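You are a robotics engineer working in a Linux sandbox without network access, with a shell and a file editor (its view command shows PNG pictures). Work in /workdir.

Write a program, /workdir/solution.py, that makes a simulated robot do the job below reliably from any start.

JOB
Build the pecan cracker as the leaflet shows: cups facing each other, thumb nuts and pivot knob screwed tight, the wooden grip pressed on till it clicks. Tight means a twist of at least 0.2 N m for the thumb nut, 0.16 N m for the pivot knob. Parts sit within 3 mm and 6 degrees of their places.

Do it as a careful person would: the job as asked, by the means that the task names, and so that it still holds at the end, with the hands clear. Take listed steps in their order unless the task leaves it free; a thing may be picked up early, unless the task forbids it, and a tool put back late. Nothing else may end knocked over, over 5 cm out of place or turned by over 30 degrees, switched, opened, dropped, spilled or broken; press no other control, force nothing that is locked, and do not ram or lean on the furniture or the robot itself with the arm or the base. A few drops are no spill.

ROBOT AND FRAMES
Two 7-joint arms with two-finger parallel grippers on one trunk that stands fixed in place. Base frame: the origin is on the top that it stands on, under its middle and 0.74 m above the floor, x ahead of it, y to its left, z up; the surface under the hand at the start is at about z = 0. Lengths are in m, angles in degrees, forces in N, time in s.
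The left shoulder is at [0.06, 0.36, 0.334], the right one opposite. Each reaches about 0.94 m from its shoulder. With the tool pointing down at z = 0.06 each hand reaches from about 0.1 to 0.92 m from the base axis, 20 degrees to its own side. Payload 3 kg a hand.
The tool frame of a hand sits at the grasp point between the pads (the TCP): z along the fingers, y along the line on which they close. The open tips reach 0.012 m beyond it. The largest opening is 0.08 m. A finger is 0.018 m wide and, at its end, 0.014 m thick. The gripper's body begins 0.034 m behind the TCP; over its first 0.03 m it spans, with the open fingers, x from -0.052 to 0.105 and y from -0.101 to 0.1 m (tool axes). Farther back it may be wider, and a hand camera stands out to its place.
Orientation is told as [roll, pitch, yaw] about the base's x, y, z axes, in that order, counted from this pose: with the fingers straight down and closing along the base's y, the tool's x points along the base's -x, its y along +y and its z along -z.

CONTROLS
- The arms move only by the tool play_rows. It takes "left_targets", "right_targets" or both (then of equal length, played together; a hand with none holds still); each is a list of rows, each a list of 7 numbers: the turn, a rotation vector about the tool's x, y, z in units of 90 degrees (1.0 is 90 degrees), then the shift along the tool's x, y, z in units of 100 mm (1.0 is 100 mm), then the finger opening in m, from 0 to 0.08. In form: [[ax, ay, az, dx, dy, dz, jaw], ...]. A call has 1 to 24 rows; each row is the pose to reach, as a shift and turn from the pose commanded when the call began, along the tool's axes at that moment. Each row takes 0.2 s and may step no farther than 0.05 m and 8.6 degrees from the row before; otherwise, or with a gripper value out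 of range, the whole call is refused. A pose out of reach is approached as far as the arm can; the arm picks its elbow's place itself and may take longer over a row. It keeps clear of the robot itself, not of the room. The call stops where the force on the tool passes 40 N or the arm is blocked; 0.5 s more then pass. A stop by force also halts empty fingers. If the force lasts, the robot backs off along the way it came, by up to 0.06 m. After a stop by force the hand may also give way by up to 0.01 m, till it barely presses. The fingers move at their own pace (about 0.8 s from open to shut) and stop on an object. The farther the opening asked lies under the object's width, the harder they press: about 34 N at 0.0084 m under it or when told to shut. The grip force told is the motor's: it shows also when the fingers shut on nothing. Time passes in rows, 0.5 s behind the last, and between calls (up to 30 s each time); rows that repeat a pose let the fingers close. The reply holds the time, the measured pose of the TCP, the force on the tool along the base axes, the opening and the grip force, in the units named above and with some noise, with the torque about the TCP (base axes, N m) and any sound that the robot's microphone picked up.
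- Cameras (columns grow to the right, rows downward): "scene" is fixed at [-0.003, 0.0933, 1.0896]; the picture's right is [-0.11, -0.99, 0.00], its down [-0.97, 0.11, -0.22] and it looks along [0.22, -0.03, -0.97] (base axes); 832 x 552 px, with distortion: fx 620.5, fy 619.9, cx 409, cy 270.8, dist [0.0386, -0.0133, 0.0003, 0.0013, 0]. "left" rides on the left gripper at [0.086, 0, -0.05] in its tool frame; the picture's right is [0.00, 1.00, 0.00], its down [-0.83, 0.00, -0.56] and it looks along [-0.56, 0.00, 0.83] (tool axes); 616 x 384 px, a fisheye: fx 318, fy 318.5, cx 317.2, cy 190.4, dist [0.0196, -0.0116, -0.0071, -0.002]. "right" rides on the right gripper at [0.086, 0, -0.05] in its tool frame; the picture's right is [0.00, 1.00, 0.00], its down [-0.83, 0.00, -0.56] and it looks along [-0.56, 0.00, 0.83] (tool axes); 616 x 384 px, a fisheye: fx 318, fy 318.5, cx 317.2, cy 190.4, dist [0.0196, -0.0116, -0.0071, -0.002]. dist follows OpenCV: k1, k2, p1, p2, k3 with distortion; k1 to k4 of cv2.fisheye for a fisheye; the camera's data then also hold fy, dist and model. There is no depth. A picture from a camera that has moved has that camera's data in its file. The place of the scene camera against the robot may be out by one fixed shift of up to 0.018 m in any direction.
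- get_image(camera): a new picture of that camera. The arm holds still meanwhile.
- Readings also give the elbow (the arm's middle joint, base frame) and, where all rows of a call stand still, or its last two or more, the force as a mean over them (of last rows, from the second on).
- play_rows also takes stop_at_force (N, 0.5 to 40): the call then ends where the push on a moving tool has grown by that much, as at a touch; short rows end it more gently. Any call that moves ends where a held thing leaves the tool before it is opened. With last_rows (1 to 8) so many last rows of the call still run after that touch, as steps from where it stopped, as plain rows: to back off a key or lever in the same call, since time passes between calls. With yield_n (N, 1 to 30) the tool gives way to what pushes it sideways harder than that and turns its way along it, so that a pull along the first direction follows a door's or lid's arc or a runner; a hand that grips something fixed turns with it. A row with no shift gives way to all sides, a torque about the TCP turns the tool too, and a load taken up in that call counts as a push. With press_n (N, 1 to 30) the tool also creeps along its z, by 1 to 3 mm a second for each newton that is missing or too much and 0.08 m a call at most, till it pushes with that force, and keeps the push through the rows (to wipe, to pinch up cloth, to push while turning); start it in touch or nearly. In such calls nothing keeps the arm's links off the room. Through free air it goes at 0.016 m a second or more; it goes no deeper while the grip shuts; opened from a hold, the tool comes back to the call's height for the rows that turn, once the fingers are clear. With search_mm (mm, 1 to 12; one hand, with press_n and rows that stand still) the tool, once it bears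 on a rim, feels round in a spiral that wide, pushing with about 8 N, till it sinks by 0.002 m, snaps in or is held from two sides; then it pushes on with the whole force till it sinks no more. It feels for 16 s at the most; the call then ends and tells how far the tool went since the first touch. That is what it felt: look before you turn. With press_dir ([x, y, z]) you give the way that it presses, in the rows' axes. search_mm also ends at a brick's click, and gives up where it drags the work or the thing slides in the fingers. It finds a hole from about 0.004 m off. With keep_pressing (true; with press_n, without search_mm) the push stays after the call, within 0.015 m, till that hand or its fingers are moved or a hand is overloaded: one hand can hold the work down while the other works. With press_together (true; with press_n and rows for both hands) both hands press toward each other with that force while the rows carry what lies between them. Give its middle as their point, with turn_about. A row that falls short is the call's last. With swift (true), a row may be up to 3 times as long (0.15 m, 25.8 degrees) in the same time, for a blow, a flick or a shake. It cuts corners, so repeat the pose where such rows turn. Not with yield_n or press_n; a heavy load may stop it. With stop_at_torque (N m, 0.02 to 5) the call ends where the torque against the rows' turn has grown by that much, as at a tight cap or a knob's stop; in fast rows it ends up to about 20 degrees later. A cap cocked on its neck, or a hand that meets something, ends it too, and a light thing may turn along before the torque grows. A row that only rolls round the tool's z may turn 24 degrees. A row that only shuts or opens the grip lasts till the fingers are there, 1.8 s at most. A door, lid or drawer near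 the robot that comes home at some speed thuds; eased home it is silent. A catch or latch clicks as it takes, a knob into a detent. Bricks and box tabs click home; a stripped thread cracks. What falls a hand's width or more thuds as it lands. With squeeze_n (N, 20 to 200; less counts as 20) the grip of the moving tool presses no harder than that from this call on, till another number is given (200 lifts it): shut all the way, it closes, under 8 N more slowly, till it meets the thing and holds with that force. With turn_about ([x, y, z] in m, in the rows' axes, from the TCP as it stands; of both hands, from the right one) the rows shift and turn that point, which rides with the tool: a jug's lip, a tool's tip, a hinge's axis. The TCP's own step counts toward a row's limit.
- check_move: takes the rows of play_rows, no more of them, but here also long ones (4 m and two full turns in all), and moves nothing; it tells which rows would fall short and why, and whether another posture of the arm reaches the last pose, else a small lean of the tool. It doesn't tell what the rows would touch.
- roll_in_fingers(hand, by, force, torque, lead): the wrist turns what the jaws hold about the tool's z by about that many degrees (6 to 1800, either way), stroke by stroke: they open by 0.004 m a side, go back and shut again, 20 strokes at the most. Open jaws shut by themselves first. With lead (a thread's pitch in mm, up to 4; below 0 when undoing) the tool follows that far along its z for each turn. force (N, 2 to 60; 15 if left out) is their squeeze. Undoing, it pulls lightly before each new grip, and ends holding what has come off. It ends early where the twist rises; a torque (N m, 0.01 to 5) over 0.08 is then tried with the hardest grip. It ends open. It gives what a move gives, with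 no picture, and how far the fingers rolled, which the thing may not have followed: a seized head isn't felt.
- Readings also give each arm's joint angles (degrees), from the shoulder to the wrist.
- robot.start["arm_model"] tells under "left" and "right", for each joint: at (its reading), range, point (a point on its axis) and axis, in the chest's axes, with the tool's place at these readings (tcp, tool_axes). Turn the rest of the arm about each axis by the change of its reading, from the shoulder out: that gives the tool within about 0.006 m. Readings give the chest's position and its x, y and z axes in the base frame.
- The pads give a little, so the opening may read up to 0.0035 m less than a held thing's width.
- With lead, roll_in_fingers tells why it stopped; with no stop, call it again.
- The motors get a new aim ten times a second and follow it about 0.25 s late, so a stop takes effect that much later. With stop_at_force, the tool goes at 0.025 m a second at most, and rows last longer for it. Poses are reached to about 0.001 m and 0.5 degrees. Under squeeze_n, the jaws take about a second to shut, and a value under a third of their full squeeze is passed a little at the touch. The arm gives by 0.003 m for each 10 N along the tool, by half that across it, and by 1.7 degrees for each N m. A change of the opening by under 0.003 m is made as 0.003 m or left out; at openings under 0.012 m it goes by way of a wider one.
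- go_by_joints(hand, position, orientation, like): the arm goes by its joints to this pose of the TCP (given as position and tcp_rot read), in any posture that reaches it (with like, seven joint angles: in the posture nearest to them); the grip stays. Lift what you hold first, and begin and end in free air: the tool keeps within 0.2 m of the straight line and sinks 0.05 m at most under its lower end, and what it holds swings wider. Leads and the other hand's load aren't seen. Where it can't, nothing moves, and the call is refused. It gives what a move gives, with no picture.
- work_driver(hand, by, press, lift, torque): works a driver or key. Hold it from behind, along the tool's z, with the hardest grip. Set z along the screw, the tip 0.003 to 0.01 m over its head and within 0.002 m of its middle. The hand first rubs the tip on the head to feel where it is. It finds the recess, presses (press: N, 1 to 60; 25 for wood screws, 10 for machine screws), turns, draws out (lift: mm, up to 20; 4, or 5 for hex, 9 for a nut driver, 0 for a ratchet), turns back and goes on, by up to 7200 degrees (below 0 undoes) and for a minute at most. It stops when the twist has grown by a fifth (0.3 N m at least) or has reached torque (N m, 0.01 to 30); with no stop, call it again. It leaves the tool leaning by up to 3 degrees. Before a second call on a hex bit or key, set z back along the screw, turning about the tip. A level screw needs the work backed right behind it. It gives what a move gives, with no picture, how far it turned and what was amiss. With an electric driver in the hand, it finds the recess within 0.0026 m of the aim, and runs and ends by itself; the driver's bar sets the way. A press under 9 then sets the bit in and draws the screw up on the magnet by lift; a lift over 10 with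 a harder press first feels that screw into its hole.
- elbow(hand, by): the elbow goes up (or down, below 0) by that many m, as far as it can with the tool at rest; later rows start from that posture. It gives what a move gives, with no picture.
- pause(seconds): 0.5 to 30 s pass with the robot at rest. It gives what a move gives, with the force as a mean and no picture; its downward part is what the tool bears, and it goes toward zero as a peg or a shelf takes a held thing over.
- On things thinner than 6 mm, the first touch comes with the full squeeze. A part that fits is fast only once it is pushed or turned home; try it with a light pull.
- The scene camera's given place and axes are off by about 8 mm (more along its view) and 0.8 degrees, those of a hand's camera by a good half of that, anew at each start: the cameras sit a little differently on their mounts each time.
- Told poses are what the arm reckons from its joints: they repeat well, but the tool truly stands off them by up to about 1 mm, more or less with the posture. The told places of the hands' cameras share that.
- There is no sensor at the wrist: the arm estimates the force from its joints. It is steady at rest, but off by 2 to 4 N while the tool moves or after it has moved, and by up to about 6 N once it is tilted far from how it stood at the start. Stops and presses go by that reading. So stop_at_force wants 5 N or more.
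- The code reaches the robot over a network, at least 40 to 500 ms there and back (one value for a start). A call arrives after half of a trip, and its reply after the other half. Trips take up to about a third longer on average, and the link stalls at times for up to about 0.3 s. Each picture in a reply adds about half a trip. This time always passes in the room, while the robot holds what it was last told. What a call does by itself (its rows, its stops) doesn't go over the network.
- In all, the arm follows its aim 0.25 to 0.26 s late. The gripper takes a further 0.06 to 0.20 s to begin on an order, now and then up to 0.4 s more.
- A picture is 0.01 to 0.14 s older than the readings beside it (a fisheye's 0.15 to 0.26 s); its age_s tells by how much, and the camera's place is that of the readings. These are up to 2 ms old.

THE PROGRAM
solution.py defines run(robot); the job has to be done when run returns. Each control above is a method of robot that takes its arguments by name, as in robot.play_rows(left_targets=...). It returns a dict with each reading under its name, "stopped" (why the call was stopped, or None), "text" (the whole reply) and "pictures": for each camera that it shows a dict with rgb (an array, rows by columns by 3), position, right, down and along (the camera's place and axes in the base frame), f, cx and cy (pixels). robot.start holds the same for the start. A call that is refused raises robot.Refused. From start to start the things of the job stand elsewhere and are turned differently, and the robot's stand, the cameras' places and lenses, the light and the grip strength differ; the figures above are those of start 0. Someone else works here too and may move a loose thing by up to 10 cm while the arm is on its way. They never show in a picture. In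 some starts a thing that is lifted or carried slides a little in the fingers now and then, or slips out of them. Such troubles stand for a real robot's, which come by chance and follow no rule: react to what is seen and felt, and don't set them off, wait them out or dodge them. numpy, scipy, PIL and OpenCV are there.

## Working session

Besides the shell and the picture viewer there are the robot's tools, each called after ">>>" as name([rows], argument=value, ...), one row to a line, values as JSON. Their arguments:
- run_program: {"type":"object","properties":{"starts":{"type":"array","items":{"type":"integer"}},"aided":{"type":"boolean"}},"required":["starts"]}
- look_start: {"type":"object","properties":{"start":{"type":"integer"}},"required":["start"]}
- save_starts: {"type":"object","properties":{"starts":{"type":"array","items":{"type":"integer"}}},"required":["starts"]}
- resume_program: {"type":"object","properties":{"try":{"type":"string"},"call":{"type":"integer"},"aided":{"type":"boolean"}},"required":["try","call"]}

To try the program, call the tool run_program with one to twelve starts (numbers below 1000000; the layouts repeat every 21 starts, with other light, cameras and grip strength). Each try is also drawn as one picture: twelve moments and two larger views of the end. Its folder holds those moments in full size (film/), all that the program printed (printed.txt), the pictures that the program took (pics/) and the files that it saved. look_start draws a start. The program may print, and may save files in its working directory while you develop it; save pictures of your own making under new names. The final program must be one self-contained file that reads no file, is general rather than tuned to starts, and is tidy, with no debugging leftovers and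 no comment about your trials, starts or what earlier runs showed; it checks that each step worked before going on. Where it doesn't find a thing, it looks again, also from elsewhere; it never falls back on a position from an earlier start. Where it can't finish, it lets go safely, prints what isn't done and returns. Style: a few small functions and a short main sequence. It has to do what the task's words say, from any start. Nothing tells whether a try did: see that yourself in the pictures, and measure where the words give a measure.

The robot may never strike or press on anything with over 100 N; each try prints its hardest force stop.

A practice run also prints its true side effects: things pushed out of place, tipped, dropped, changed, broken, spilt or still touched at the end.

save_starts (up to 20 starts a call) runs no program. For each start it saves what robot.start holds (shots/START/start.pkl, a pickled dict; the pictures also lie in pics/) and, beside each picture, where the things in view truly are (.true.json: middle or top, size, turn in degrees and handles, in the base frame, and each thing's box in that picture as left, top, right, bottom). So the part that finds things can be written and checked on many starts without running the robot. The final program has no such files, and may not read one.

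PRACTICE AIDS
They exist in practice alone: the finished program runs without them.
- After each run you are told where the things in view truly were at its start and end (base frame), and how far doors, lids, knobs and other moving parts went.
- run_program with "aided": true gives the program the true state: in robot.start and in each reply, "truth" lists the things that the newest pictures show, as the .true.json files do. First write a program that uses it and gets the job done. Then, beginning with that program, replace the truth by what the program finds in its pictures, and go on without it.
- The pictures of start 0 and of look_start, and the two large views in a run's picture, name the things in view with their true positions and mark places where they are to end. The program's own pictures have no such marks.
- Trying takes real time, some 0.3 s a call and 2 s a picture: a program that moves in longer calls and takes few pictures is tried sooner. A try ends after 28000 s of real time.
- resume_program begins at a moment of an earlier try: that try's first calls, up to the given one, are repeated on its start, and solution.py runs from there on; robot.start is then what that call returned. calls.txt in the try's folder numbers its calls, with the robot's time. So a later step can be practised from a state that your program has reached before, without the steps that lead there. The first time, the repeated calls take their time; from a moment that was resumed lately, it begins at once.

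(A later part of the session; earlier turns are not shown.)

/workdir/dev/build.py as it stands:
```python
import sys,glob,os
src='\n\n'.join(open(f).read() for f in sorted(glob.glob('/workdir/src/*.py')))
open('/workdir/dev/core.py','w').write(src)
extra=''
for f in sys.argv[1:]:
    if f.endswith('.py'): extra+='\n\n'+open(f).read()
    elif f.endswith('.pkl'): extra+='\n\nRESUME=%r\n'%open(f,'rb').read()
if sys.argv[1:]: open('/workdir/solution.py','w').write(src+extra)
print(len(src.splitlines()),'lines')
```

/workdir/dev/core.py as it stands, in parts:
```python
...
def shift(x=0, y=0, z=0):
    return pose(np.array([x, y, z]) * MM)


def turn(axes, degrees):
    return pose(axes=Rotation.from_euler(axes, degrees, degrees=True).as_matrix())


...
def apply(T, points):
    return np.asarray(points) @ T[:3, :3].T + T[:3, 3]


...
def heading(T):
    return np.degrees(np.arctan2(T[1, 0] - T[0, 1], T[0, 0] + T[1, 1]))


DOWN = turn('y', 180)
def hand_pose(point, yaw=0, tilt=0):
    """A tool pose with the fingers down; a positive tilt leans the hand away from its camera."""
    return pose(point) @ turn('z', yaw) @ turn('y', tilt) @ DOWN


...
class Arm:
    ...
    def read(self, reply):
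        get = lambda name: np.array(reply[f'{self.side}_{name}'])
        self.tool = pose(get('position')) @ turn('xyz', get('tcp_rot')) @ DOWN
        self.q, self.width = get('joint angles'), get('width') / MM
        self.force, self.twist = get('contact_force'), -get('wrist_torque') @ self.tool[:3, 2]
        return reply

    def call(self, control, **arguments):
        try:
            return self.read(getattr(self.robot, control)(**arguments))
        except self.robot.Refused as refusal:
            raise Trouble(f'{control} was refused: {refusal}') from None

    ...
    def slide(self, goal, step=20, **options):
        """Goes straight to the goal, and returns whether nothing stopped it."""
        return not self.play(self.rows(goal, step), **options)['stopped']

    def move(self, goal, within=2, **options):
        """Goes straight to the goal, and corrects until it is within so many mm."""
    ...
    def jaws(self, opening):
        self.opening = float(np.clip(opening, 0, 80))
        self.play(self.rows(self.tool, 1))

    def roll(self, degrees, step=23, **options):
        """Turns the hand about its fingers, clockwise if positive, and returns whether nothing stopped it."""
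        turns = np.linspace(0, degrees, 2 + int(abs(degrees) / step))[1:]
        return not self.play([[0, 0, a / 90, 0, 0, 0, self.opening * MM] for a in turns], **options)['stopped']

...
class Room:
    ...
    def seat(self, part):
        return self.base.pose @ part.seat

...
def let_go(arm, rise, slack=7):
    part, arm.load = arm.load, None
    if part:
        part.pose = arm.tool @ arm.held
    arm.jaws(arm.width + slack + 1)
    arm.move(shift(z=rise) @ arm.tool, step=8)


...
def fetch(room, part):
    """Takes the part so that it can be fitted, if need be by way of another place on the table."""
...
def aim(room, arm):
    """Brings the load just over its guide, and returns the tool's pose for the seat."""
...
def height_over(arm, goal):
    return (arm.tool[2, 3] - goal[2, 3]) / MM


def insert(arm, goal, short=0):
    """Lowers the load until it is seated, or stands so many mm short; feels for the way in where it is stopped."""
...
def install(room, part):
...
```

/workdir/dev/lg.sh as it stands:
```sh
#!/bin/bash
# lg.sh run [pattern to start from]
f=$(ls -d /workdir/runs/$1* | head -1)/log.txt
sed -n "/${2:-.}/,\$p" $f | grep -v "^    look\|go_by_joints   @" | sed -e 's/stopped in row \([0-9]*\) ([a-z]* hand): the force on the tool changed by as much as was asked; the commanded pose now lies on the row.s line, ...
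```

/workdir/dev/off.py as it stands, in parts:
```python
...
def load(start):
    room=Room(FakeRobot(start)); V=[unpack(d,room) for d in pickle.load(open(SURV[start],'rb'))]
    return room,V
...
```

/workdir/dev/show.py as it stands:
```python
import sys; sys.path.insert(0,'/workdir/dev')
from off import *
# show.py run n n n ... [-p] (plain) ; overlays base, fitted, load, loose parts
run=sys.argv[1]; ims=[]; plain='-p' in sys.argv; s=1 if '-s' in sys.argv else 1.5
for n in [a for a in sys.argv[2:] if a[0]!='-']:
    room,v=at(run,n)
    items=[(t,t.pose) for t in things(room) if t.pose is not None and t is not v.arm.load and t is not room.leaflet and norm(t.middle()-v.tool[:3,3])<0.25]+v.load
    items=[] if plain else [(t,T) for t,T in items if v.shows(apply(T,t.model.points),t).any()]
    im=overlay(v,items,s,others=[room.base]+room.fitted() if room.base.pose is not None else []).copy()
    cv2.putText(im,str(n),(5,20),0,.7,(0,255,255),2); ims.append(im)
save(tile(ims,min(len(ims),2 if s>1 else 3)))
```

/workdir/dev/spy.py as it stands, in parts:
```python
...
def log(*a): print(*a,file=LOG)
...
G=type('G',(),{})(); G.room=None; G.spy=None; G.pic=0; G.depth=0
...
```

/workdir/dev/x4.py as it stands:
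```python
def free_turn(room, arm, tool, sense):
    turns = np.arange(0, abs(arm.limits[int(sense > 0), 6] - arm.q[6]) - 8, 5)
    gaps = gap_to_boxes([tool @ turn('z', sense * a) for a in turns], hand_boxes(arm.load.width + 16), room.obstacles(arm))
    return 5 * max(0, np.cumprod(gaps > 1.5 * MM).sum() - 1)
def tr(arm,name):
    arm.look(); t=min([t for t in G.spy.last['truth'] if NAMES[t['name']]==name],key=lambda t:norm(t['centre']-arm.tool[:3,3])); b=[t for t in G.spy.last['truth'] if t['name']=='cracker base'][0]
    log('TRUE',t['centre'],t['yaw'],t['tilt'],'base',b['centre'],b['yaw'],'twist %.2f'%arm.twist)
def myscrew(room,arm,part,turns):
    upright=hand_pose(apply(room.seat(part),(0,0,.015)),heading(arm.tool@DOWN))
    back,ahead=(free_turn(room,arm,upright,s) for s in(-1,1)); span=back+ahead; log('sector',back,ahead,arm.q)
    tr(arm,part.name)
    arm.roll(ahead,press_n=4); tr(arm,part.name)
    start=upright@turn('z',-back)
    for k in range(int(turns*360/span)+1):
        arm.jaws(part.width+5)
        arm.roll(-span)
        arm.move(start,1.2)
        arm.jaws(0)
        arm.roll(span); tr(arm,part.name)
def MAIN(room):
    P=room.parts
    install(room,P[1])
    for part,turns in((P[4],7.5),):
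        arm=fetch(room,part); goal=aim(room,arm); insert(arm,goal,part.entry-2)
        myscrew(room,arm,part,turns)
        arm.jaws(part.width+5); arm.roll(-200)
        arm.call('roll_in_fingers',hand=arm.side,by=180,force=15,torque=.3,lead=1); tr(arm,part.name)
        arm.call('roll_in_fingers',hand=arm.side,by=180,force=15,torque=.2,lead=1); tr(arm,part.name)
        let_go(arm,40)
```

```bash
cd /workdir && W=330 dev/lg.sh 019 sector | sed -e 's/\[0\. 0\. 0\.\]//'
```

```text
sector 245 65 [ 60.9 29.8 -0.6 117.8 0.1 32.4 45. ]
TRUE [0.355, 0.154, 0.072] 139.0 0 base [0.355, 0.05, 0.038] -90.0 twist 0.02
 > 108 163s r 3x[0 0 0] {'press_n': 4} @ [354. 154.2 80.2] [0.1, -0.5, -50.2] w25.2 F [-3.0, -0.7, 4.2] T -0.01 
TRUE [0.355, 0.154, 0.072] 73.0 0 base [0.355, 0.05, 0.038] -90.0 twist -0.01
 > 111 165s r 1x[ 0. -0. 0.] @ [354. 154. 78.9] [0.1, -0.5, -49.7] w31.0 F [-1.4, 1.0, 0.9] T 0.03 
 > 112 168s r 14x[0 0 0] @ [353.1 154.1 78.6] [0.6, -0.1, -99.3] w31.0 F [-2.6, -0.3, -0.1] T -0.15 
 > 113 169s r 1x[-0.3 0.7 4.9] @ [354.4 153.7 74.6] [0.1, -0.2, -100.1] w31.0 F [-0.7, 1.6, 1.7] T -0.2 
 > 114 170s r 1x[ 0. 0. -0.] @ [353.9 153.9 74.7] [0.1, -0.2, -100.1] w24.9 F [-3.0, 0.5, 1.7] T -0.25 
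 > 115 174s r 14x[0 0 0] @ [354.5 153.7 73.4] [0.1, 0.2, -50.4] w24.9 F [-2.7, 0.2, 2.0] T -0.2 
TRUE [0.355, 0.154, 0.071] 123.0 0 base [0.355, 0.05, 0.038] -90.0 twist -0.20
 > 118 176s r 1x @ [354.5 153.6 74.6] [0.2, 0.2, -50.3] w31.0 F [-2.3, -0.5, 0.3] T -0.13 
 > 119 179s r 14x[0 0 0] @ [354.4 153.7 74.5] [-0.3, 0.0, -99.9] w31.0 F [-1.8, 1.1, 0.9] T -0.27 
 > 120 180s r 1x[-0.2 -0.5 0.8] @ [353.5 153.9 73.2] [0.3, 0.1, -100.1] w31.0 F [-2.6, 0.6, 0.5] T -0.11 
 > 121 181s r 1x @ [353.8 153.9 73.4] [0.3, 0.1, -99.6] w24.6 F [-1.3, 1.1, 0.8] T -0.06 
 > 122 185s r 14x[0 0 0] @ [354.3 153.6 72.2] [0.1, -0.3, -50.1] w24.6 F [-0.2, -1.6, 2.0] T -0.17 
TRUE [0.355, 0.154, 0.07] 173.0 0 base [0.355, 0.05, 0.038] -90.0 twist -0.17
 > 125 187s r 1x @ [353.5 153.6 73. ] [0.1, -0.3, -50.0] w30.7 F [-3.1, -1.2, 0.5] T -0.26 
 > 126 191s r 14x[0 0 0] @ [353.7 153.6 73.1] [0.3, 0.1, -99.6] w30.7 F [-1.4, 0.8, 0.8] T -0.05 
 > 127 192s r 1x[ 0.1 0.1 -0.6] @ [353.7 153.6 73.4] [-0.3, 0.1, -99.9] w30.7 F [-1.5, -0.9, 0.9] T -0.13 
 > 128 192s r 1x @ [353.9 153.7 74.3] [-0.2, 0.1, -99.9] w25.2 F [-2.3, -1.5, 1.7] T -0.14 
 > 129 196s r 14x[0 0 0] @ [354.4 153.5 73.2] [0.1, 0.0, -50.0] w25.2 F [1.2, 2.2, 0.5] T -0.36 
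TRUE [0.355, 0.154, 0.069] -137.0 0 base [0.355, 0.05, 0.038] -90.0 twist -0.38
 > 132 198s r 1x[-0. 0. 0.] @ [353.6 153.7 74.3] [-0.2, 0.3, -50.0] w31.3 F [-0.7, -0.4, 1.5] T -0.25 
 > 133 202s r 14x[0 0 0] @ [354. 153.4 74.3] [-0.1, -0.1, -99.4] w31.3 F [-2.7, -0.7, 0.1] T -0.34 
 > 134 202s r 1x[ 0.2 -0.2 0.6] @ [354. 153.3 73.4] [-0.1, -0.1, -99.8] w31.3 F [-2.8, -0.1, 1.9] T -0.18 
 > 135 203s r 1x[-0. 0. 0.] @ [353.8 153.3 73.4] [-0.1, -0.1, -99.8] w24.9 F [-3.4, 0.1, 1.7] T -0.17 
 > 136 207s r 14x[0 0 0] @ [354.8 153.5 72.2] [0.1, 0.1, -50.4] w24.9 F [-0.9, -1.7, -0.6] T -0.06 
TRUE [0.355, 0.154, 0.068] -88.0 0 base [0.355, 0.05, 0.038] -90.0 twist -0.09
 > 139 209s r 1x[ 0. -0. 0.] @ [353.4 153.7 73.7] [0.1, 0.1, -49.9] w31.0 F [-2.1, -0.4, -1.5] T -0.16 
 > 140 212s r 14x[0 0 0] @ [353.9 153.2 73.2] [0.0, 0.0, -99.6] w31.0 F [-1.4, 0.2, 0.7] T -0.11 
 > 141 213s r 1x[ 0.4 -0.1 -0.5] @ [353.7 154.4 74. ] [-0.1, 0.0, -100.1] w31.0 F [-1.5, 0.9, 1.6] T -0.21 
 > 142 214s r 1x @ [354.1 154.3 74. ] [-0.1, -0.1, -100.2] w24.6 F [0.2, 0.4, 2.2] T -0.21 
 > 143 218s r 14x[0 0 0] @ [354.1 154.1 72.8] [0.0, 0.0, -50.3] w24.6 F [0.2, 1.6, -0.2] T -0.03 
TRUE [0.355, 0.154, 0.068] -37.0 0 base [0.355, 0.05, 0.038] -90.0 twist -0.02
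 > 146 220s r 1x[-0. 0. 0.] @ [353.1 154.2 73.9] [0.1, 0.0, -50.2] w30.7 F [-1.4, 0.2, 1.0] T -0.08 
 > 147 223s r 14x[0 0 0] @ [353.4 154.1 73.4] [0.0, 0.1, -99.7] w30.7 F [-2.6, -0.8, 1.0] T -0.11 
 > 148 224s r 1x[-0.4 0.5 -0.3] @ [353.5 153.9 73.9] [0.0, 0.0, -100.2] w30.7 F [-1.8, -0.8, 2.0] T -0.32 
 > 149 225s r 1x @ [353.8 153.2 74.2] [0.0, 0.1, -100.2] w24.9 F [-0.8, -0.8, 2.0] T -0.32 
 > 150 228s r 14x[0 0 0] @ [354.5 153.2 73.1] [-0.1, -0.3, -50.2] w24.9 F [0.2, 0.5, 1.5] T -0.12 
TRUE [0.355, 0.154, 0.067] 13.0 0 base [0.355, 0.05, 0.038] -90.0 twist -0.12
 > 153 231s r 1x @ [353.7 153.4 74.2] [0.0, -0.3, -50.1] w31.0 F [-1.3, 1.2, 0.6] T -0.19 
 > 154 234s r 14x[0 0 0] @ [354.2 153.5 74.5] [0.0, -0.1, -99.5] w31.0 F [-2.4, 0.0, 2.4] T -0.31 
 > 155 235s r 1x[ 0.1 -0.4 0.8] @ [353.7 153.5 73.2] [-0.1, -0.1, -100.0] w31.0 F [-1.9, 1.2, 1.8] T -0.25 
 > 156 236s r 1x @ [353.7 153.5 73.3] [0.0, -0.1, -100.0] w24.9 F [-2.1, 2.0, 1.8] T -0.23 
 > 157 239s r 14x[0 0 0] @ [354.1 153.8 73.3] [-0.1, 0.0, -49.7] w24.6 F [-2.6, -1.9, 2.0] T 0.28 
TRUE [0.355, 0.154, 0.066] 119.0 0 base [0.355, 0.05, 0.038] -90.0 twist 0.12
 > 160 242s r 1x @ [354.1 154.1 73.1] [-0.1, 0.0, -50.1] w30.7 F [-1.7, -0.5, 1.1] T -0.02 
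 > 161 245s r 14x[0 0 0] @ [353.8 153.8 73.5] [0.1, 0.1, -99.5] w30.7 F [-2.4, -1.2, 2.5] T -0.2 
 > 162 246s r 1x[-0.2 0.1 -0.2] @ [353.9 153.8 73.3] [0.1, 0.1, -100.0] w30.7 F [-2.1, -0.1, 2.9] T -0.14 
 > 163 247s r 1x[-0. -0. -0.] @ [354. 153.7 73.4] [0.1, 0.1, -100.1] w24.9 F [-1.3, 0.4, 2.8] T -0.24 
 > 164 250s r 14x[0 0 0] @ [354.1 154.2 73.6] [-0.2, 0.0, -49.6] w24.6 F [-0.4, 2.6, 0.8] T 0.03 
TRUE [0.355, 0.154, 0.066] 118.0 0 base [0.355, 0.05, 0.038] -90.0 twist -0.07
 > 167 253s r 1x @ [354.1 154.2 73.5] [-0.2, 0.0, -50.3] w30.7 F [-1.8, 1.5, 0.8] T -0.21 
 > 168 257s r 14x[0 0 0] @ [353.6 153.9 74.3] [0.0, 0.0, -99.4] w30.7 F [-0.3, 1.9, 0.9] T -0.21 
 > 169 257s r 1x[-0.2 0.3 0.6] @ [353.5 153.6 73. ] [-0.1, 0.0, -100.4] w30.7 F [-1.5, 0.4, 0.8] T -0.06 
 > 170 258s r 1x @ [353.7 153.6 73. ] [-0.1, 0.0, -100.5] w24.9 F [-1.4, -0.9, 2.0] T 0.0 
 > 171 262s r 14x[0 0 0] @ [354.4 153.2 72.6] [-0.1, 0.1, -50.1] w24.6 F [0.6, 1.9, 0.4] T 0.07 
TRUE [0.355, 0.154, 0.066] 117.0 0 base [0.355, 0.05, 0.038] -90.0 twist -0.07
 > 174 265s r 1x @ [354.4 153.3 72.6] [-0.1, 0.2, -50.2] w30.7 F [-1.4, 1.8, 0.4] T -0.22 
 > 175 268s r 9x[0 0 0] @ [354.4 153.1 72.5] [0.1, 0.2, 150.2] w30.7 F [-1.8, -0.7, 0.9] T -0.33 
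 > 176 277s r roll_in_fingers {'by': 180, 'force': 15, 'torque': 0.3, 'lead': 1} @ [354.6 154.2 72.8] [-0.1, 0.2, -30.5] w39.4 F [-3.3, 0.8, 2.2] T -0.1 fingers rolled: 180.0 | strokes: 2
TRUE [0.355, 0.154, 0.066] 117.0 0 base [0.355, 0.05, 0.038] -90.0 twist -0.09
 > 179 298s r roll_in_fingers {'by': 180, 'force': 15, 'torque': 0.2, 'lead': 1} @ [354.5 153.7 72.6] [-0.2, 0.2, -48.4] w39.7 F [-1.3, 1.2, -0.5] T -0.04 fingers rolled: 17.0 | strokes: 2 | stopped: the twist at the wrist rose to the torque asked for
TRUE [0.355, 0.154, 0.066] 117.0 0 base [0.355, 0.05, 0.038] -90.0 twist -0.04
# 181 let_go right
 > 182 300s r 1x[-0. 0. 0.] @ [354.5 153.7 72.5] [-0.2, 0.2, -48.4] w47.8 F [-1.2, 1.2, -0.5] T -0.03 
 > 183 301s r 5x[ 0.1 -0.1 -40. ] @ [354.4 153.4 112.7] [-0.1, 0.2, -48.4] w47.8 F [-1.1, 0.5, 2.4] T -0.27 
real 272 s cpu 6 s
base [353.7 49.5 -0.3] [ -0.1 -0. -90. ]
anvil [-0.8 0.5 0.4] [-0.2 -0.1 0.3]
```

```bash
cd /workdir && python3 - <<'EOF'
s=open('dev/x4.py').read()
s=s[:s.index('def myscrew')]
s=s.replace("'twist %.2f'%arm.twist)","'twist %.2f'%arm.twist,[(t['centre'],t['yaw']) for t in G.spy.last['truth'] if t['name'] in('cracker lever','ram bar')])")
s+='''
def myscrew(room,arm,part,turns):
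    upright=hand_pose(apply(room.seat(part),(0,0,.015)),heading(arm.tool@DOWN))
    back,ahead=(free_turn(room,arm,upright,s) for s in(-1,1)); span=back+ahead; log('sector',back,ahead,arm.q)
    arm.roll(ahead,press_n=4); tr(arm,part.name)
    start=upright@turn('z',-back); total=ahead
    def rewind():
        arm.jaws(part.width+5)
        arm.roll(-(arm.q[6]-q0),)
        arm.move(start,1.2)
    q0=arm.q[6]-span
    for k in range(int(turns*360/span)+1):
        rewind()
        arm.jaws(0)
        arm.roll(span); total+=span
        if k%3==0 or total>1200: log('total',total); tr(arm,part.name)
        if k in (1,2,3):
            rewind(); arm.roll(15)
            arm.call('roll_in_fingers',hand=arm.side,by=45,force=60,torque=.22,lead=1.25); total+=45; tr(arm,part.name)
    for k in range(4):
        rewind(); arm.roll(15)
        arm.call('roll_in_fingers',hand=arm.side,by=45,force=60,torque=.22+.05*k,lead=1.25); tr(arm,part.name)
def MAIN(room):
    P=room.parts
    for k in (2,7,8): install(room,P[k])
    part=P[9]
    arm=fetch(room,part); goal=aim(room,arm); insert(arm,goal,part.entry-2)
    myscrew(room,arm,part,5.5)
    let_go(arm,40); part.fitted=True
    install(room,P[10])
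    part=P[11]
    arm=fetch(room,part); goal=aim(room,arm)
    for f in (6,12,20,30):
        arm.slide(shift(z=-height_over(arm, goal) - 6) @ arm.tool, 1, stop_at_force=f); log('over',height_over(arm,goal)); tr(arm,'grip')
    let_go(arm,40); part.fitted=True; tr(arm,'grip')
    install(room,P[0]); install(room,P[12])
'''
open('dev/x4.py','w').write(s)
EOF
python3 dev/build.py dev/spy.py dev/x4.py runs/012_start0/v/state48.pkl
```

```text
1276 lines
```

>>> resume_program(try="012_start0", call=48, aided=true)

```text
start 0: the program ran to its end; ended at 277 s after 142 calls; force stops 0; side effects: none; picture: runs/020_start0/film.png
truly, at the start (base frame, m): cracker base middle [0.355, 0.05, 0.038], turned -90.0 degrees; shell pan middle [0.456, 0.353, 0.006], turned -99.0 degrees; anvil block middle [0.239, 0.307, 0.016], turned -154.0 degrees; ram bar middle [0.147, 0.066, 0.017], turned 159.0 degrees; keeper plate middle [0.117, 0.19, 0.004], turned 15.0 degrees; pivot spacer middle [0.235, -0.095, 0.01], turned -140.0 degrees; cracker lever middle [0.312, -0.176, 0.013], turned -76.0 degrees; toggle link middle [0.514, -0.288, 0.004], turned 125.0 degrees; shell guard middle [0.293, 0.393, 0.029], turned -109.0 degrees; thumb nut middle [0.488, 0.179, 0.007], turned 45.0 degrees; thumb nut middle [0.464, 0.11, 0.007], turned 91.0 degrees; thumb nut middle [0.411, 0.277, 0.007], turned -102.0 degrees; pivot knob middle [0.174, -0.038, 0.008], turned 146.0 degrees; lever grip middle [0.026, -0.18, 0.014], turned -23.0 degrees; leaflet middle [0.631, 0.02, 0.133], turned -90.0 degrees
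truly, at the end (base frame, m): cracker base middle [0.355, 0.05, 0.038], turned -90.0 degrees; shell pan middle [0.456, 0.353, 0.006], turned -99.0 degrees; anvil block middle [0.239, 0.307, 0.016], turned -154.0 degrees; ram bar middle [0.355, 0.034, 0.056], turned -90.0 degrees; keeper plate middle [0.117, 0.19, 0.004], turned 15.0 degrees; pivot spacer middle [0.398, -0.06, 0.037], turned -106.0 degrees; cracker lever middle [0.325, -0.06, 0.06], turned -90.0 degrees; toggle link middle [0.514, -0.288, 0.004], turned 125.0 degrees; shell guard middle [0.293, 0.393, 0.029], turned -109.0 degrees; thumb nut middle [0.488, 0.179, 0.007], turned 45.0 degrees; thumb nut middle [0.464, 0.11, 0.007], turned 91.0 degrees; thumb nut middle [0.411, 0.277, 0.007], turned -102.0 degrees; pivot knob middle [0.15, -0.058, 0.008], turned 151.0 degrees; lever grip middle [0.026, -0.18, 0.014], turned -23.0 degrees
EXC Trouble('the hand met something')
```

```bash
cd /workdir && W=330 N=300 dev/lg.sh 020 sector | sed -e 's/\[0\. 0\. 0\.\]//' | grep -v " 1x\| 7x\[0 0 0\]\| 6x\[0 0 0\]\|merit"
```

```text
(no output)
```

```bash
cd /workdir; W=300 dev/lg.sh 020 "install pivot" | head -40; python3 - <<'EOF'
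import pickle,glob,os
for f in sorted(glob.glob('/workdir/runs/020_start0/v/[0-9]*.pkl'),key=lambda f:int(os.path.basename(f)[:-4]))[-3:]:
    p=pickle.load(open(f,'rb')); print(f,[t['centre'] for t in p['truth'] if 'knob' in t['name']])
EOF
```

```text
/workdir/runs/020_start0/v/181.pkl [[0.174, -0.038, 0.008]]
/workdir/runs/020_start0/v/185.pkl [[0.174, -0.038, 0.008]]
/workdir/runs/020_start0/v/189.pkl [[0.173, -0.038, 0.008]]
```

```bash
cd /workdir && tail -32 runs/020_start0/log.txt | cut -c1-330 | head -22; export OPENBLAS_NUM_THREADS=1; python3 dev/show.py 020 185 189
```

```text
   merit pivot knob 0.84
    > 182 267s l play_rows 3x[-0.8 -0.7  8.1] {'stop_at_force': 8} @ [172.9 -37.4  72. ] [-0.1, 0.0, 131.7] w51.6 F [0.3, -0.3, 1.3] T 0.07 
    > 183 271s l play_rows 15x[-0.2  0.1 57.2] {'stop_at_force': 8} @ [172.5 -37.1  15.1] [0.0, 0.0, 131.7] w51.6 F [-1.5, 1.2, -0.4] T 0.04 
    look 185 left
   fit pivot knob [181, 185] (1.5, 1.5, 0.5) -> 0.83 moved [0.3 0.  0.4] [-0. -0.  0.]
   merit pivot knob 0.79
    > 186 273s l play_rows 1x[ 0.5 -0.2 -0.1] {'stop_at_force': 8} @ [172.5 -37.   15.1] [0.0, 0.0, 131.7] w51.6 F [-1.5, 1.3, -0.5] T 0.05 
    > 187 275s l play_rows 1x[0. 0. 0.]  @ [172.5 -37.   15.1] [0.0, 0.0, 131.7] w32.2 F [-1.5, 1.2, -0.3] T 0.05 
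    look 189 left
   fit pivot knob [189] (0.3, 0.5, 0.2) -> 0.80 moved [-0.   0.1 -0. ] [-0.  0. -0.]
    > 190 277s l play_rows 4x[  0.   0. -65.]  @ [172.8 -37.1  77.7] [0.0, 0.2, 131.7] w0.0 F [1.8, 0.7, -1.1] T -0.01 stopped in row 4 (left hand): the held thing left the tool; the commanded pose is now the measured one
Traceback (most recent call last):
  File "solution.py", line 1359, in run
    st=pickle.loads(RESUME); room=Room(Spy(robot,st['start'],st['n'])); restore(room,st); MAIN(room)
                                                                                          ~~~~^^^^^^
  File "solution.py", line 1404, in MAIN
    arm=fetch(room,part); goal=aim(room,arm); insert(arm,goal,part.entry-2)
  File "solution.py", line 1210, in fetch
    lift(arm, HOVER)
    ~~~~^^^^^^^^^^^^
  File "solution.py", line 1135, in lift
    arm.move(shift(z=mm) @ arm.tool)
```

View /workdir/tmp/a.jpg

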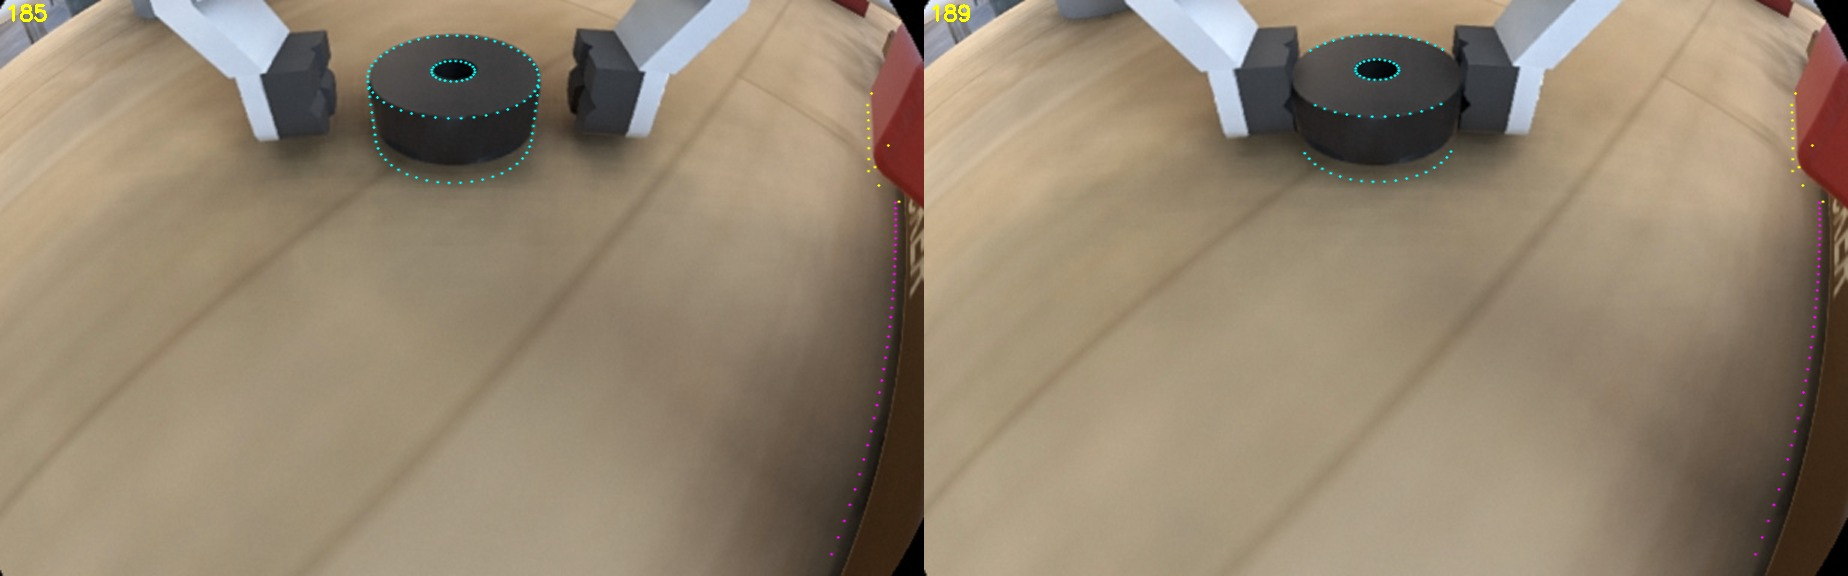

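```bash
cd /workdir && cat src/a_geometry.py src/b_parts.py
```

```text
"""Builds the pecan cracker.

The hand cameras are calibrated on the cracker's base, and the parts are found by fitting their solid models to
the pictures. Each part is then fetched by whichever arm reaches it, fitted in the leaflet's order and checked.
Models are written in mm; poses are 4 x 4 matrices in m.
"""
import copy
import itertools
from dataclasses import dataclass, field, replace

import cv2
import numpy as np
from scipy.spatial.distance import cdist
from scipy.spatial.transform import Rotation

MM = 1e-3
inv, norm = np.linalg.inv, np.linalg.norm


class Trouble(Exception):
    """A step did not work out; it may be tried again."""


# ---------------------------------------------------------------- geometry

def pose(point=(0, 0, 0), axes=np.eye(3)):
    T = np.eye(4)
    T[:3, :3], T[:3, 3] = axes, point
    return T


def shift(x=0, y=0, z=0):
    return pose(np.array([x, y, z]) * MM)


def turn(axes, degrees):
    return pose(axes=Rotation.from_euler(axes, degrees, degrees=True).as_matrix())


def nudge(v):
    """The pose of a small shift (m) and rotation vector (rad)."""
    return pose(v[:3], Rotation.from_rotvec(v[3:6]).as_matrix())


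def apply(T, points):
    return np.asarray(points) @ T[:3, :3].T + T[:3, 3]


def unit(v):
    return v / (norm(v, axis=-1, keepdims=True) + 1e-12)


def angle(T):
    return np.degrees(Rotation.from_matrix(T[:3, :3]).magnitude())


def heading(T):
    return np.degrees(np.arctan2(T[1, 0] - T[0, 1], T[0, 0] + T[1, 1]))


DOWN = turn('y', 180)


def hand_pose(point, yaw=0, tilt=0):
    """A tool pose with the fingers down; a positive tilt leans the hand away from its camera."""
    return pose(point) @ turn('z', yaw) @ turn('y', tilt) @ DOWN


def circle(x, y, d):
    a = np.radians(np.arange(0, 360, 15))
    return np.c_[x + d / 2 * np.cos(a), y + d / 2 * np.sin(a)]


def rectangle(x, y, w, h, r=0):
    corners = np.array([(1, 1), (-1, 1), (-1, -1), (1, -1)])[:, None] * (w / 2 - r, h / 2 - r)
    a = np.radians(np.arange(4)[:, None] * 90 + np.linspace(0, 90, 5 if r else 1))
    return (corners + r * np.stack([np.cos(a), np.sin(a)], -1)).reshape(-1, 2) + (x, y)


def level(outline, z):
    return np.c_[outline, np.full(len(outline), z)] * MM


def box(x, y, w, h, z0, z1, r=0):
    """A solid is a stack of rings of corner points."""
    return np.stack([level(rectangle(x, y, w, h, r), z) for z in (z0, z1)])


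def lathe(x, y, *profile):
    return np.stack([level(circle(x, y, d), z) for z, d in profile])


def rod(x, y, d, z0, z1):
    return lathe(x, y, (z0, d), (z1, d))


def pin(x, y, d, z0, z1, chamfer, tip):
    return lathe(x, y, (z0, d), (z1 - chamfer, d), (z1, tip))


def face_normals(solid):
    """Outward normals by band and side, with the end faces as the first and the last band."""
    sides = unit(np.cross(np.roll(solid[:-1], -1, 1) - solid[:-1], solid[1:] - solid[:-1]))
    ends = [unit(np.cross(ring - ring[0], np.roll(ring, -1, 0) - ring[0]).sum(0)) for ring in solid[[0, -1]]]
    return np.concatenate([-ends[0] + 0 * sides[:1], sides, ends[1] + 0 * sides[:1]])


class Model:
    """Convex solids and the rims of their holes, with points sampled along all edges."""

    def __init__(self, solids, rims=(), spacing=2 * MM):
        self.solids, self.rims, self.planes = solids, rims, []
        edges = []
        for number, solid in enumerate(solids):
            n = face_normals(solid)
            normals = np.vstack([n[0, :1], n[1:-1].reshape(-1, 3), n[-1, :1]])
            self.planes.append((normals, (solid.reshape(-1, 3) @ normals.T).max(0)))
            edges += [(solid, np.roll(solid, -1, 1), n[:-1], n[1:], number),
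                      (solid[:-1], solid[1:], np.roll(n[1:-1], 1, 1), n[1:-1], number)]
        for rim, normal in rims:
            n = 0 * rim + normal
            edges.append((rim, np.roll(rim, -1, 0), n, n, -1))
        a, b, n1, n2 = (np.concatenate([e[k].reshape(-1, 3) for e in edges]) for k in range(4))
        owner = np.concatenate([np.full(e[0].size // 3, e[4]) for e in edges])
        length = norm(b - a, axis=1)
        count = np.maximum(1, np.round(length / spacing)).astype(int)
        i = np.repeat(np.arange(len(a)), count)
        along = np.concatenate([(np.arange(k) + 0.5) / k for k in count])
        self.points, self.tangents = a[i] + (b - a)[i] * along[:, None], unit(b - a)[i]
        self.n1, self.n2, self.owner, self.length = n1[i], n2[i], owner[i], (length / count)[i]
        self.sharp = ((self.n1 * self.n2).sum(1) < 0.6) | (self.owner < 0)
        self.middle = (self.points.min(0) + self.points.max(0)) / 2
        # Edges on which a solid stands are blurred by shadows and mirror images, so they count less.
        outward = unit(self.n1 + self.n2)
        foot = (np.minimum(self.n1[:, 2], self.n2[:, 2]) < -0.99) & (self.owner >= 0)
        self.trust = np.where(foot, 0.2, 1)
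        self.probes = self.points + 0.3 * MM * outward * np.where(foot[:, None], (1, 1, -1), 1)

    def hides(self, points, eye, owner=-1):
        """Which of the points lie in a solid, or behind one as seen from the eye."""
        hidden = np.zeros(len(points), bool)
        for number, (normals, offsets) in enumerate(self.planes):
            here, there = points @ normals.T - offsets, eye @ normals.T - offsets
            t = here / (here - there + 1e-12)
            enter = np.where(here > 0, np.where(there < 0, t, 2), 0).max(1)
            leave = np.where((here <= 0) & (there > 0), t, 1).min(1)
            hidden |= (enter < leave) & (owner != number)
        return hidden

    def visible(self, eye):
        """The indices of the points on outlines and sharp edges that the eye sees."""
        front1, front2 = (((eye - self.points) * n).sum(1) > 0 for n in (self.n1, self.n2))
        i = np.flatnonzero((front1 != front2) | (front1 & self.sharp))
        return i[~self.hides(self.probes[i], eye, self.owner[i])]


def skin(solids, spacing):
    """Points spread over the solids' surfaces."""
    quads = []
    for solid in solids:
        closed = np.concatenate([0 * solid[:1] + solid[0].mean(0), solid, 0 * solid[:1] + solid[-1].mean(0)])
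        turned = np.roll(closed, -1, 1)
        quads += list(np.stack([closed[:-1], turned[:-1], closed[1:], turned[1:]], 2).reshape(-1, 4, 3))
    points = []
    for a, b, c, d in quads:
        u, v = (np.linspace(0, 1, 2 + int(max(norm(e), norm(f)) / spacing))
                for e, f in ((b - a, d - c), (c - a, d - b)))
        u, v = u[:, None, None], v[None, :, None]
        points.append(((a + (b - a) * u) * (1 - v) + (c + (d - c) * u) * v).reshape(-1, 3))
    points = np.vstack(points)
    return points[np.unique(np.round(points / (0.7 * spacing)), axis=0, return_index=True)[1]]
# ---------------------------------------------------------------- the kit

UP = np.array([0, 0, 1.0])
ONE_WAY = [np.eye(4)]
TWO_WAYS = [turn('z', a) for a in (0, 180)]
ANY_WAY = [turn('z', a) for a in range(0, 360, 15)]


@dataclass(eq=False)
class Thing:
    name: str
    model: Model
    colour: str                     # of its first solids, one word each
    turns: list                     # the turns about its z that leave it alike
    seat: np.ndarray = None         # its place on the base
    entry: float = 0                # how far over its seat it meets its guide, mm
    pinch: tuple = None             # x, y, z of the finger tips as it lies, when it is taken to be fitted, mm
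    yaws: tuple = (0,)              # the hand's yaws that suit the pinch
    width: float = 0                # between the jaws, mm
    pitch: float = 0                # of its thread, mm
    torque: float = 0               # the twist that counts as tight, N m
    lying: np.ndarray = field(default_factory=lambda: np.eye(4))
    pose: np.ndarray = None
    fitted: bool = False

    def lies_on_side(self):
        return self.lying[2, 2] < 0.9

    def middle(self):
        return apply(self.pose, self.model.middle)

    def error(self, T, target):
        """How far one pose is from another, in mm and degrees, leaving out turns that make no difference."""
        off = inv(target) @ T
        distance = norm(apply(off, self.model.middle) - self.model.middle) / MM
        if self.turns is ANY_WAY:
            return distance, np.degrees(np.arccos(np.clip(off[2, 2], -1, 1)))
        return distance, min(angle(off @ other) for other in self.turns)

    def is_near(self, T, target, mm, degrees):
        return all(np.less(self.error(T, target), (mm, degrees)))


def holes(z, d, *places):
    return [(level(circle(x, y, d), z), UP) for x, y in places]


def ring(d, height, hole):
    return Model([rod(0, 0, d, 0, height)], holes(height, hole, (0, 0)))


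def cup(x0, x1, z):
    return apply(shift(z=z) @ turn('y', 90), rod(0, 0, 17.7, x0, x1))


def base_model():
    solids = [box(0, 0, 300, 160, 0, 19), box(0, 0, 279.6, 139.7, 19, 27), box(18.3, 0, 52.5, 19, 27, 38.6),
              pin(-104.1, 0, 6, 27, 68.5, 1.9, 4.1), rod(110, 42, 12, 27, 57), pin(110, 42, 7.6, 57, 66.8, 1.9, 6),
              box(110, -60, 38.8, 11.7, 27, 47)]
    for s in (-1, 1):
        solids += [box(12.9, s * 24.75, 29.6, 30.1, 27, 57.3), pin(12.9, s * 28, 6, 57.3, 76, 1.9, 4.1),
                   box(-106.2, s * 23.25, 35.2, 4.5, 27, 31.6), box(-54.1, s * 48.6, 35.4, 4.6, 27, 31.6),
                   box(-81.6, s * 37, 2.3, 11.4, 27, 31.6), box(-26.6, s * 37, 2.3, 11.4, 27, 31.6),
                   box(110 + s * 22.1, -60, 5.4, 11.7, 27, 54.8)]
    return Model(solids, spacing=3 * MM)


def leaflet_model():
    sheet = apply(shift(y=-96) @ turn('x', 55), box(0, 161, 420, 322, -2, 0))
    return Model([sheet], spacing=8 * MM)


def kit():
    """The parts in the leaflet's order."""
    pan = Model([np.stack([level(rectangle(0, 0, 47, 87, 5), 0), level(rectangle(0, 0, 50, 90, 5.5), 11)])],
                [(level(rectangle(0, 0, 46.8, 86.6, 4), 11), UP)])
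    anvil = Model([box(0, 0, 40, 40, 0, 32, 3.2), cup(20, 30, 20.6)], holes(32, 7.9, (0, 0)))
    ram = Model([box(0, 0, 89, 17.7, 0, 18), cup(-54.7, -44.5, 9), pin(34.8, 0, 8, 18, 34.2, 3.2, 3.9)])
    keeper = Model([box(0, 0, 30, 80, 0, 8, 3)], holes(8, 7.8, (0, -28), (0, 28)))
    lever = Model([rod(0, 0, 32, 0, 10), box(0, -86, 15.7, 148, 0, 10)]
                  + [pin(0, y, 8, 10, 26, 3.3, 3.8) for y in (-42, -150)], holes(10, 12.8, (0, 0)))
    link = Model([box(0, 0, 75, 20, 0, 8, 5)], holes(8, 9.5, (-27.5, 0), (27.5, 0)))
    grip = Model([lathe(0, 0, (0, 17.9), (6, 17.7), (15, 23.8), (23.6, 28), (33, 25.7), (39, 17.2))],
                 [(level(circle(0, 0, 9), 0), -UP)])
    guard = Model([box(0, 0, 41, 81, 40.5, 42.5), rod(0, 0, 13.7, 42.5, 56.7)]
                  + [box(0, y, 41, 2, 0, 40.5) for y in (-39.5, 39.5)])
    nuts = [Thing('thumb nut', ring(25.6, 14, 6.4), 'brass', ANY_WAY, seat, entry, (0, 0, 3), (0,), 26, 1, 0.2)
            for seat, entry in ((shift(-104.1, 0, 59), 9.5), (shift(12.9, 28, 65.3), 10.7),
                                (shift(12.9, -28, 65.3), 10.7))]
    return [
        Thing('shell pan', pan, 'steel', TWO_WAYS, shift(-54.1, 0, 27), 5, (0, 18, 6.5), (90, -90), 50),
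        Thing('anvil', anvil, 'red brass', ONE_WAY, shift(-104.1, 0, 27), 41.5, (0, 0, 14), (0, 180), 40),
        Thing('ram', ram, 'steel brass', ONE_WAY, shift(20.2, 0, 38.6), 19, (20, 0, 4), (0, 180), 18),
        Thing('keeper plate', keeper, 'black', TWO_WAYS, shift(12.9, 0, 57.3), 19, (0, 0, 2), (90,), 30),
        *nuts,
        Thing('spacer', ring(28, 20, 12.9), 'white', ANY_WAY, shift(110, 42, 27), 40, (0, 0, 9), (0,), 28),
        Thing('lever', lever, 'red', ONE_WAY, shift(110, 42, 47), 20, (0, -66, 2), (90, -90), 16),
        Thing('pivot knob', ring(33.6, 15, 8.5), 'black', ANY_WAY, shift(110, 42, 57), 9.8, (0, 0, 3), (0,), 34,
              1.25, 0.16),
        Thing('toggle link', link, 'steel', TWO_WAYS, shift(82.5, 0, 57), 16, (0, 0, 2), (0,), 20),
        Thing('grip', grip, 'brown', ANY_WAY, shift(110, -108, 57), 16, (4, 0, 3), (0,), 28,
              lying=shift(z=14) @ turn('y', 90) @ shift(z=-20)),
        Thing('shell guard', guard, 'orange', TWO_WAYS, shift(-54.1, 0, 28.5), 10, (0, 0, 45), (0, 45, 90, 135), 14)]
```

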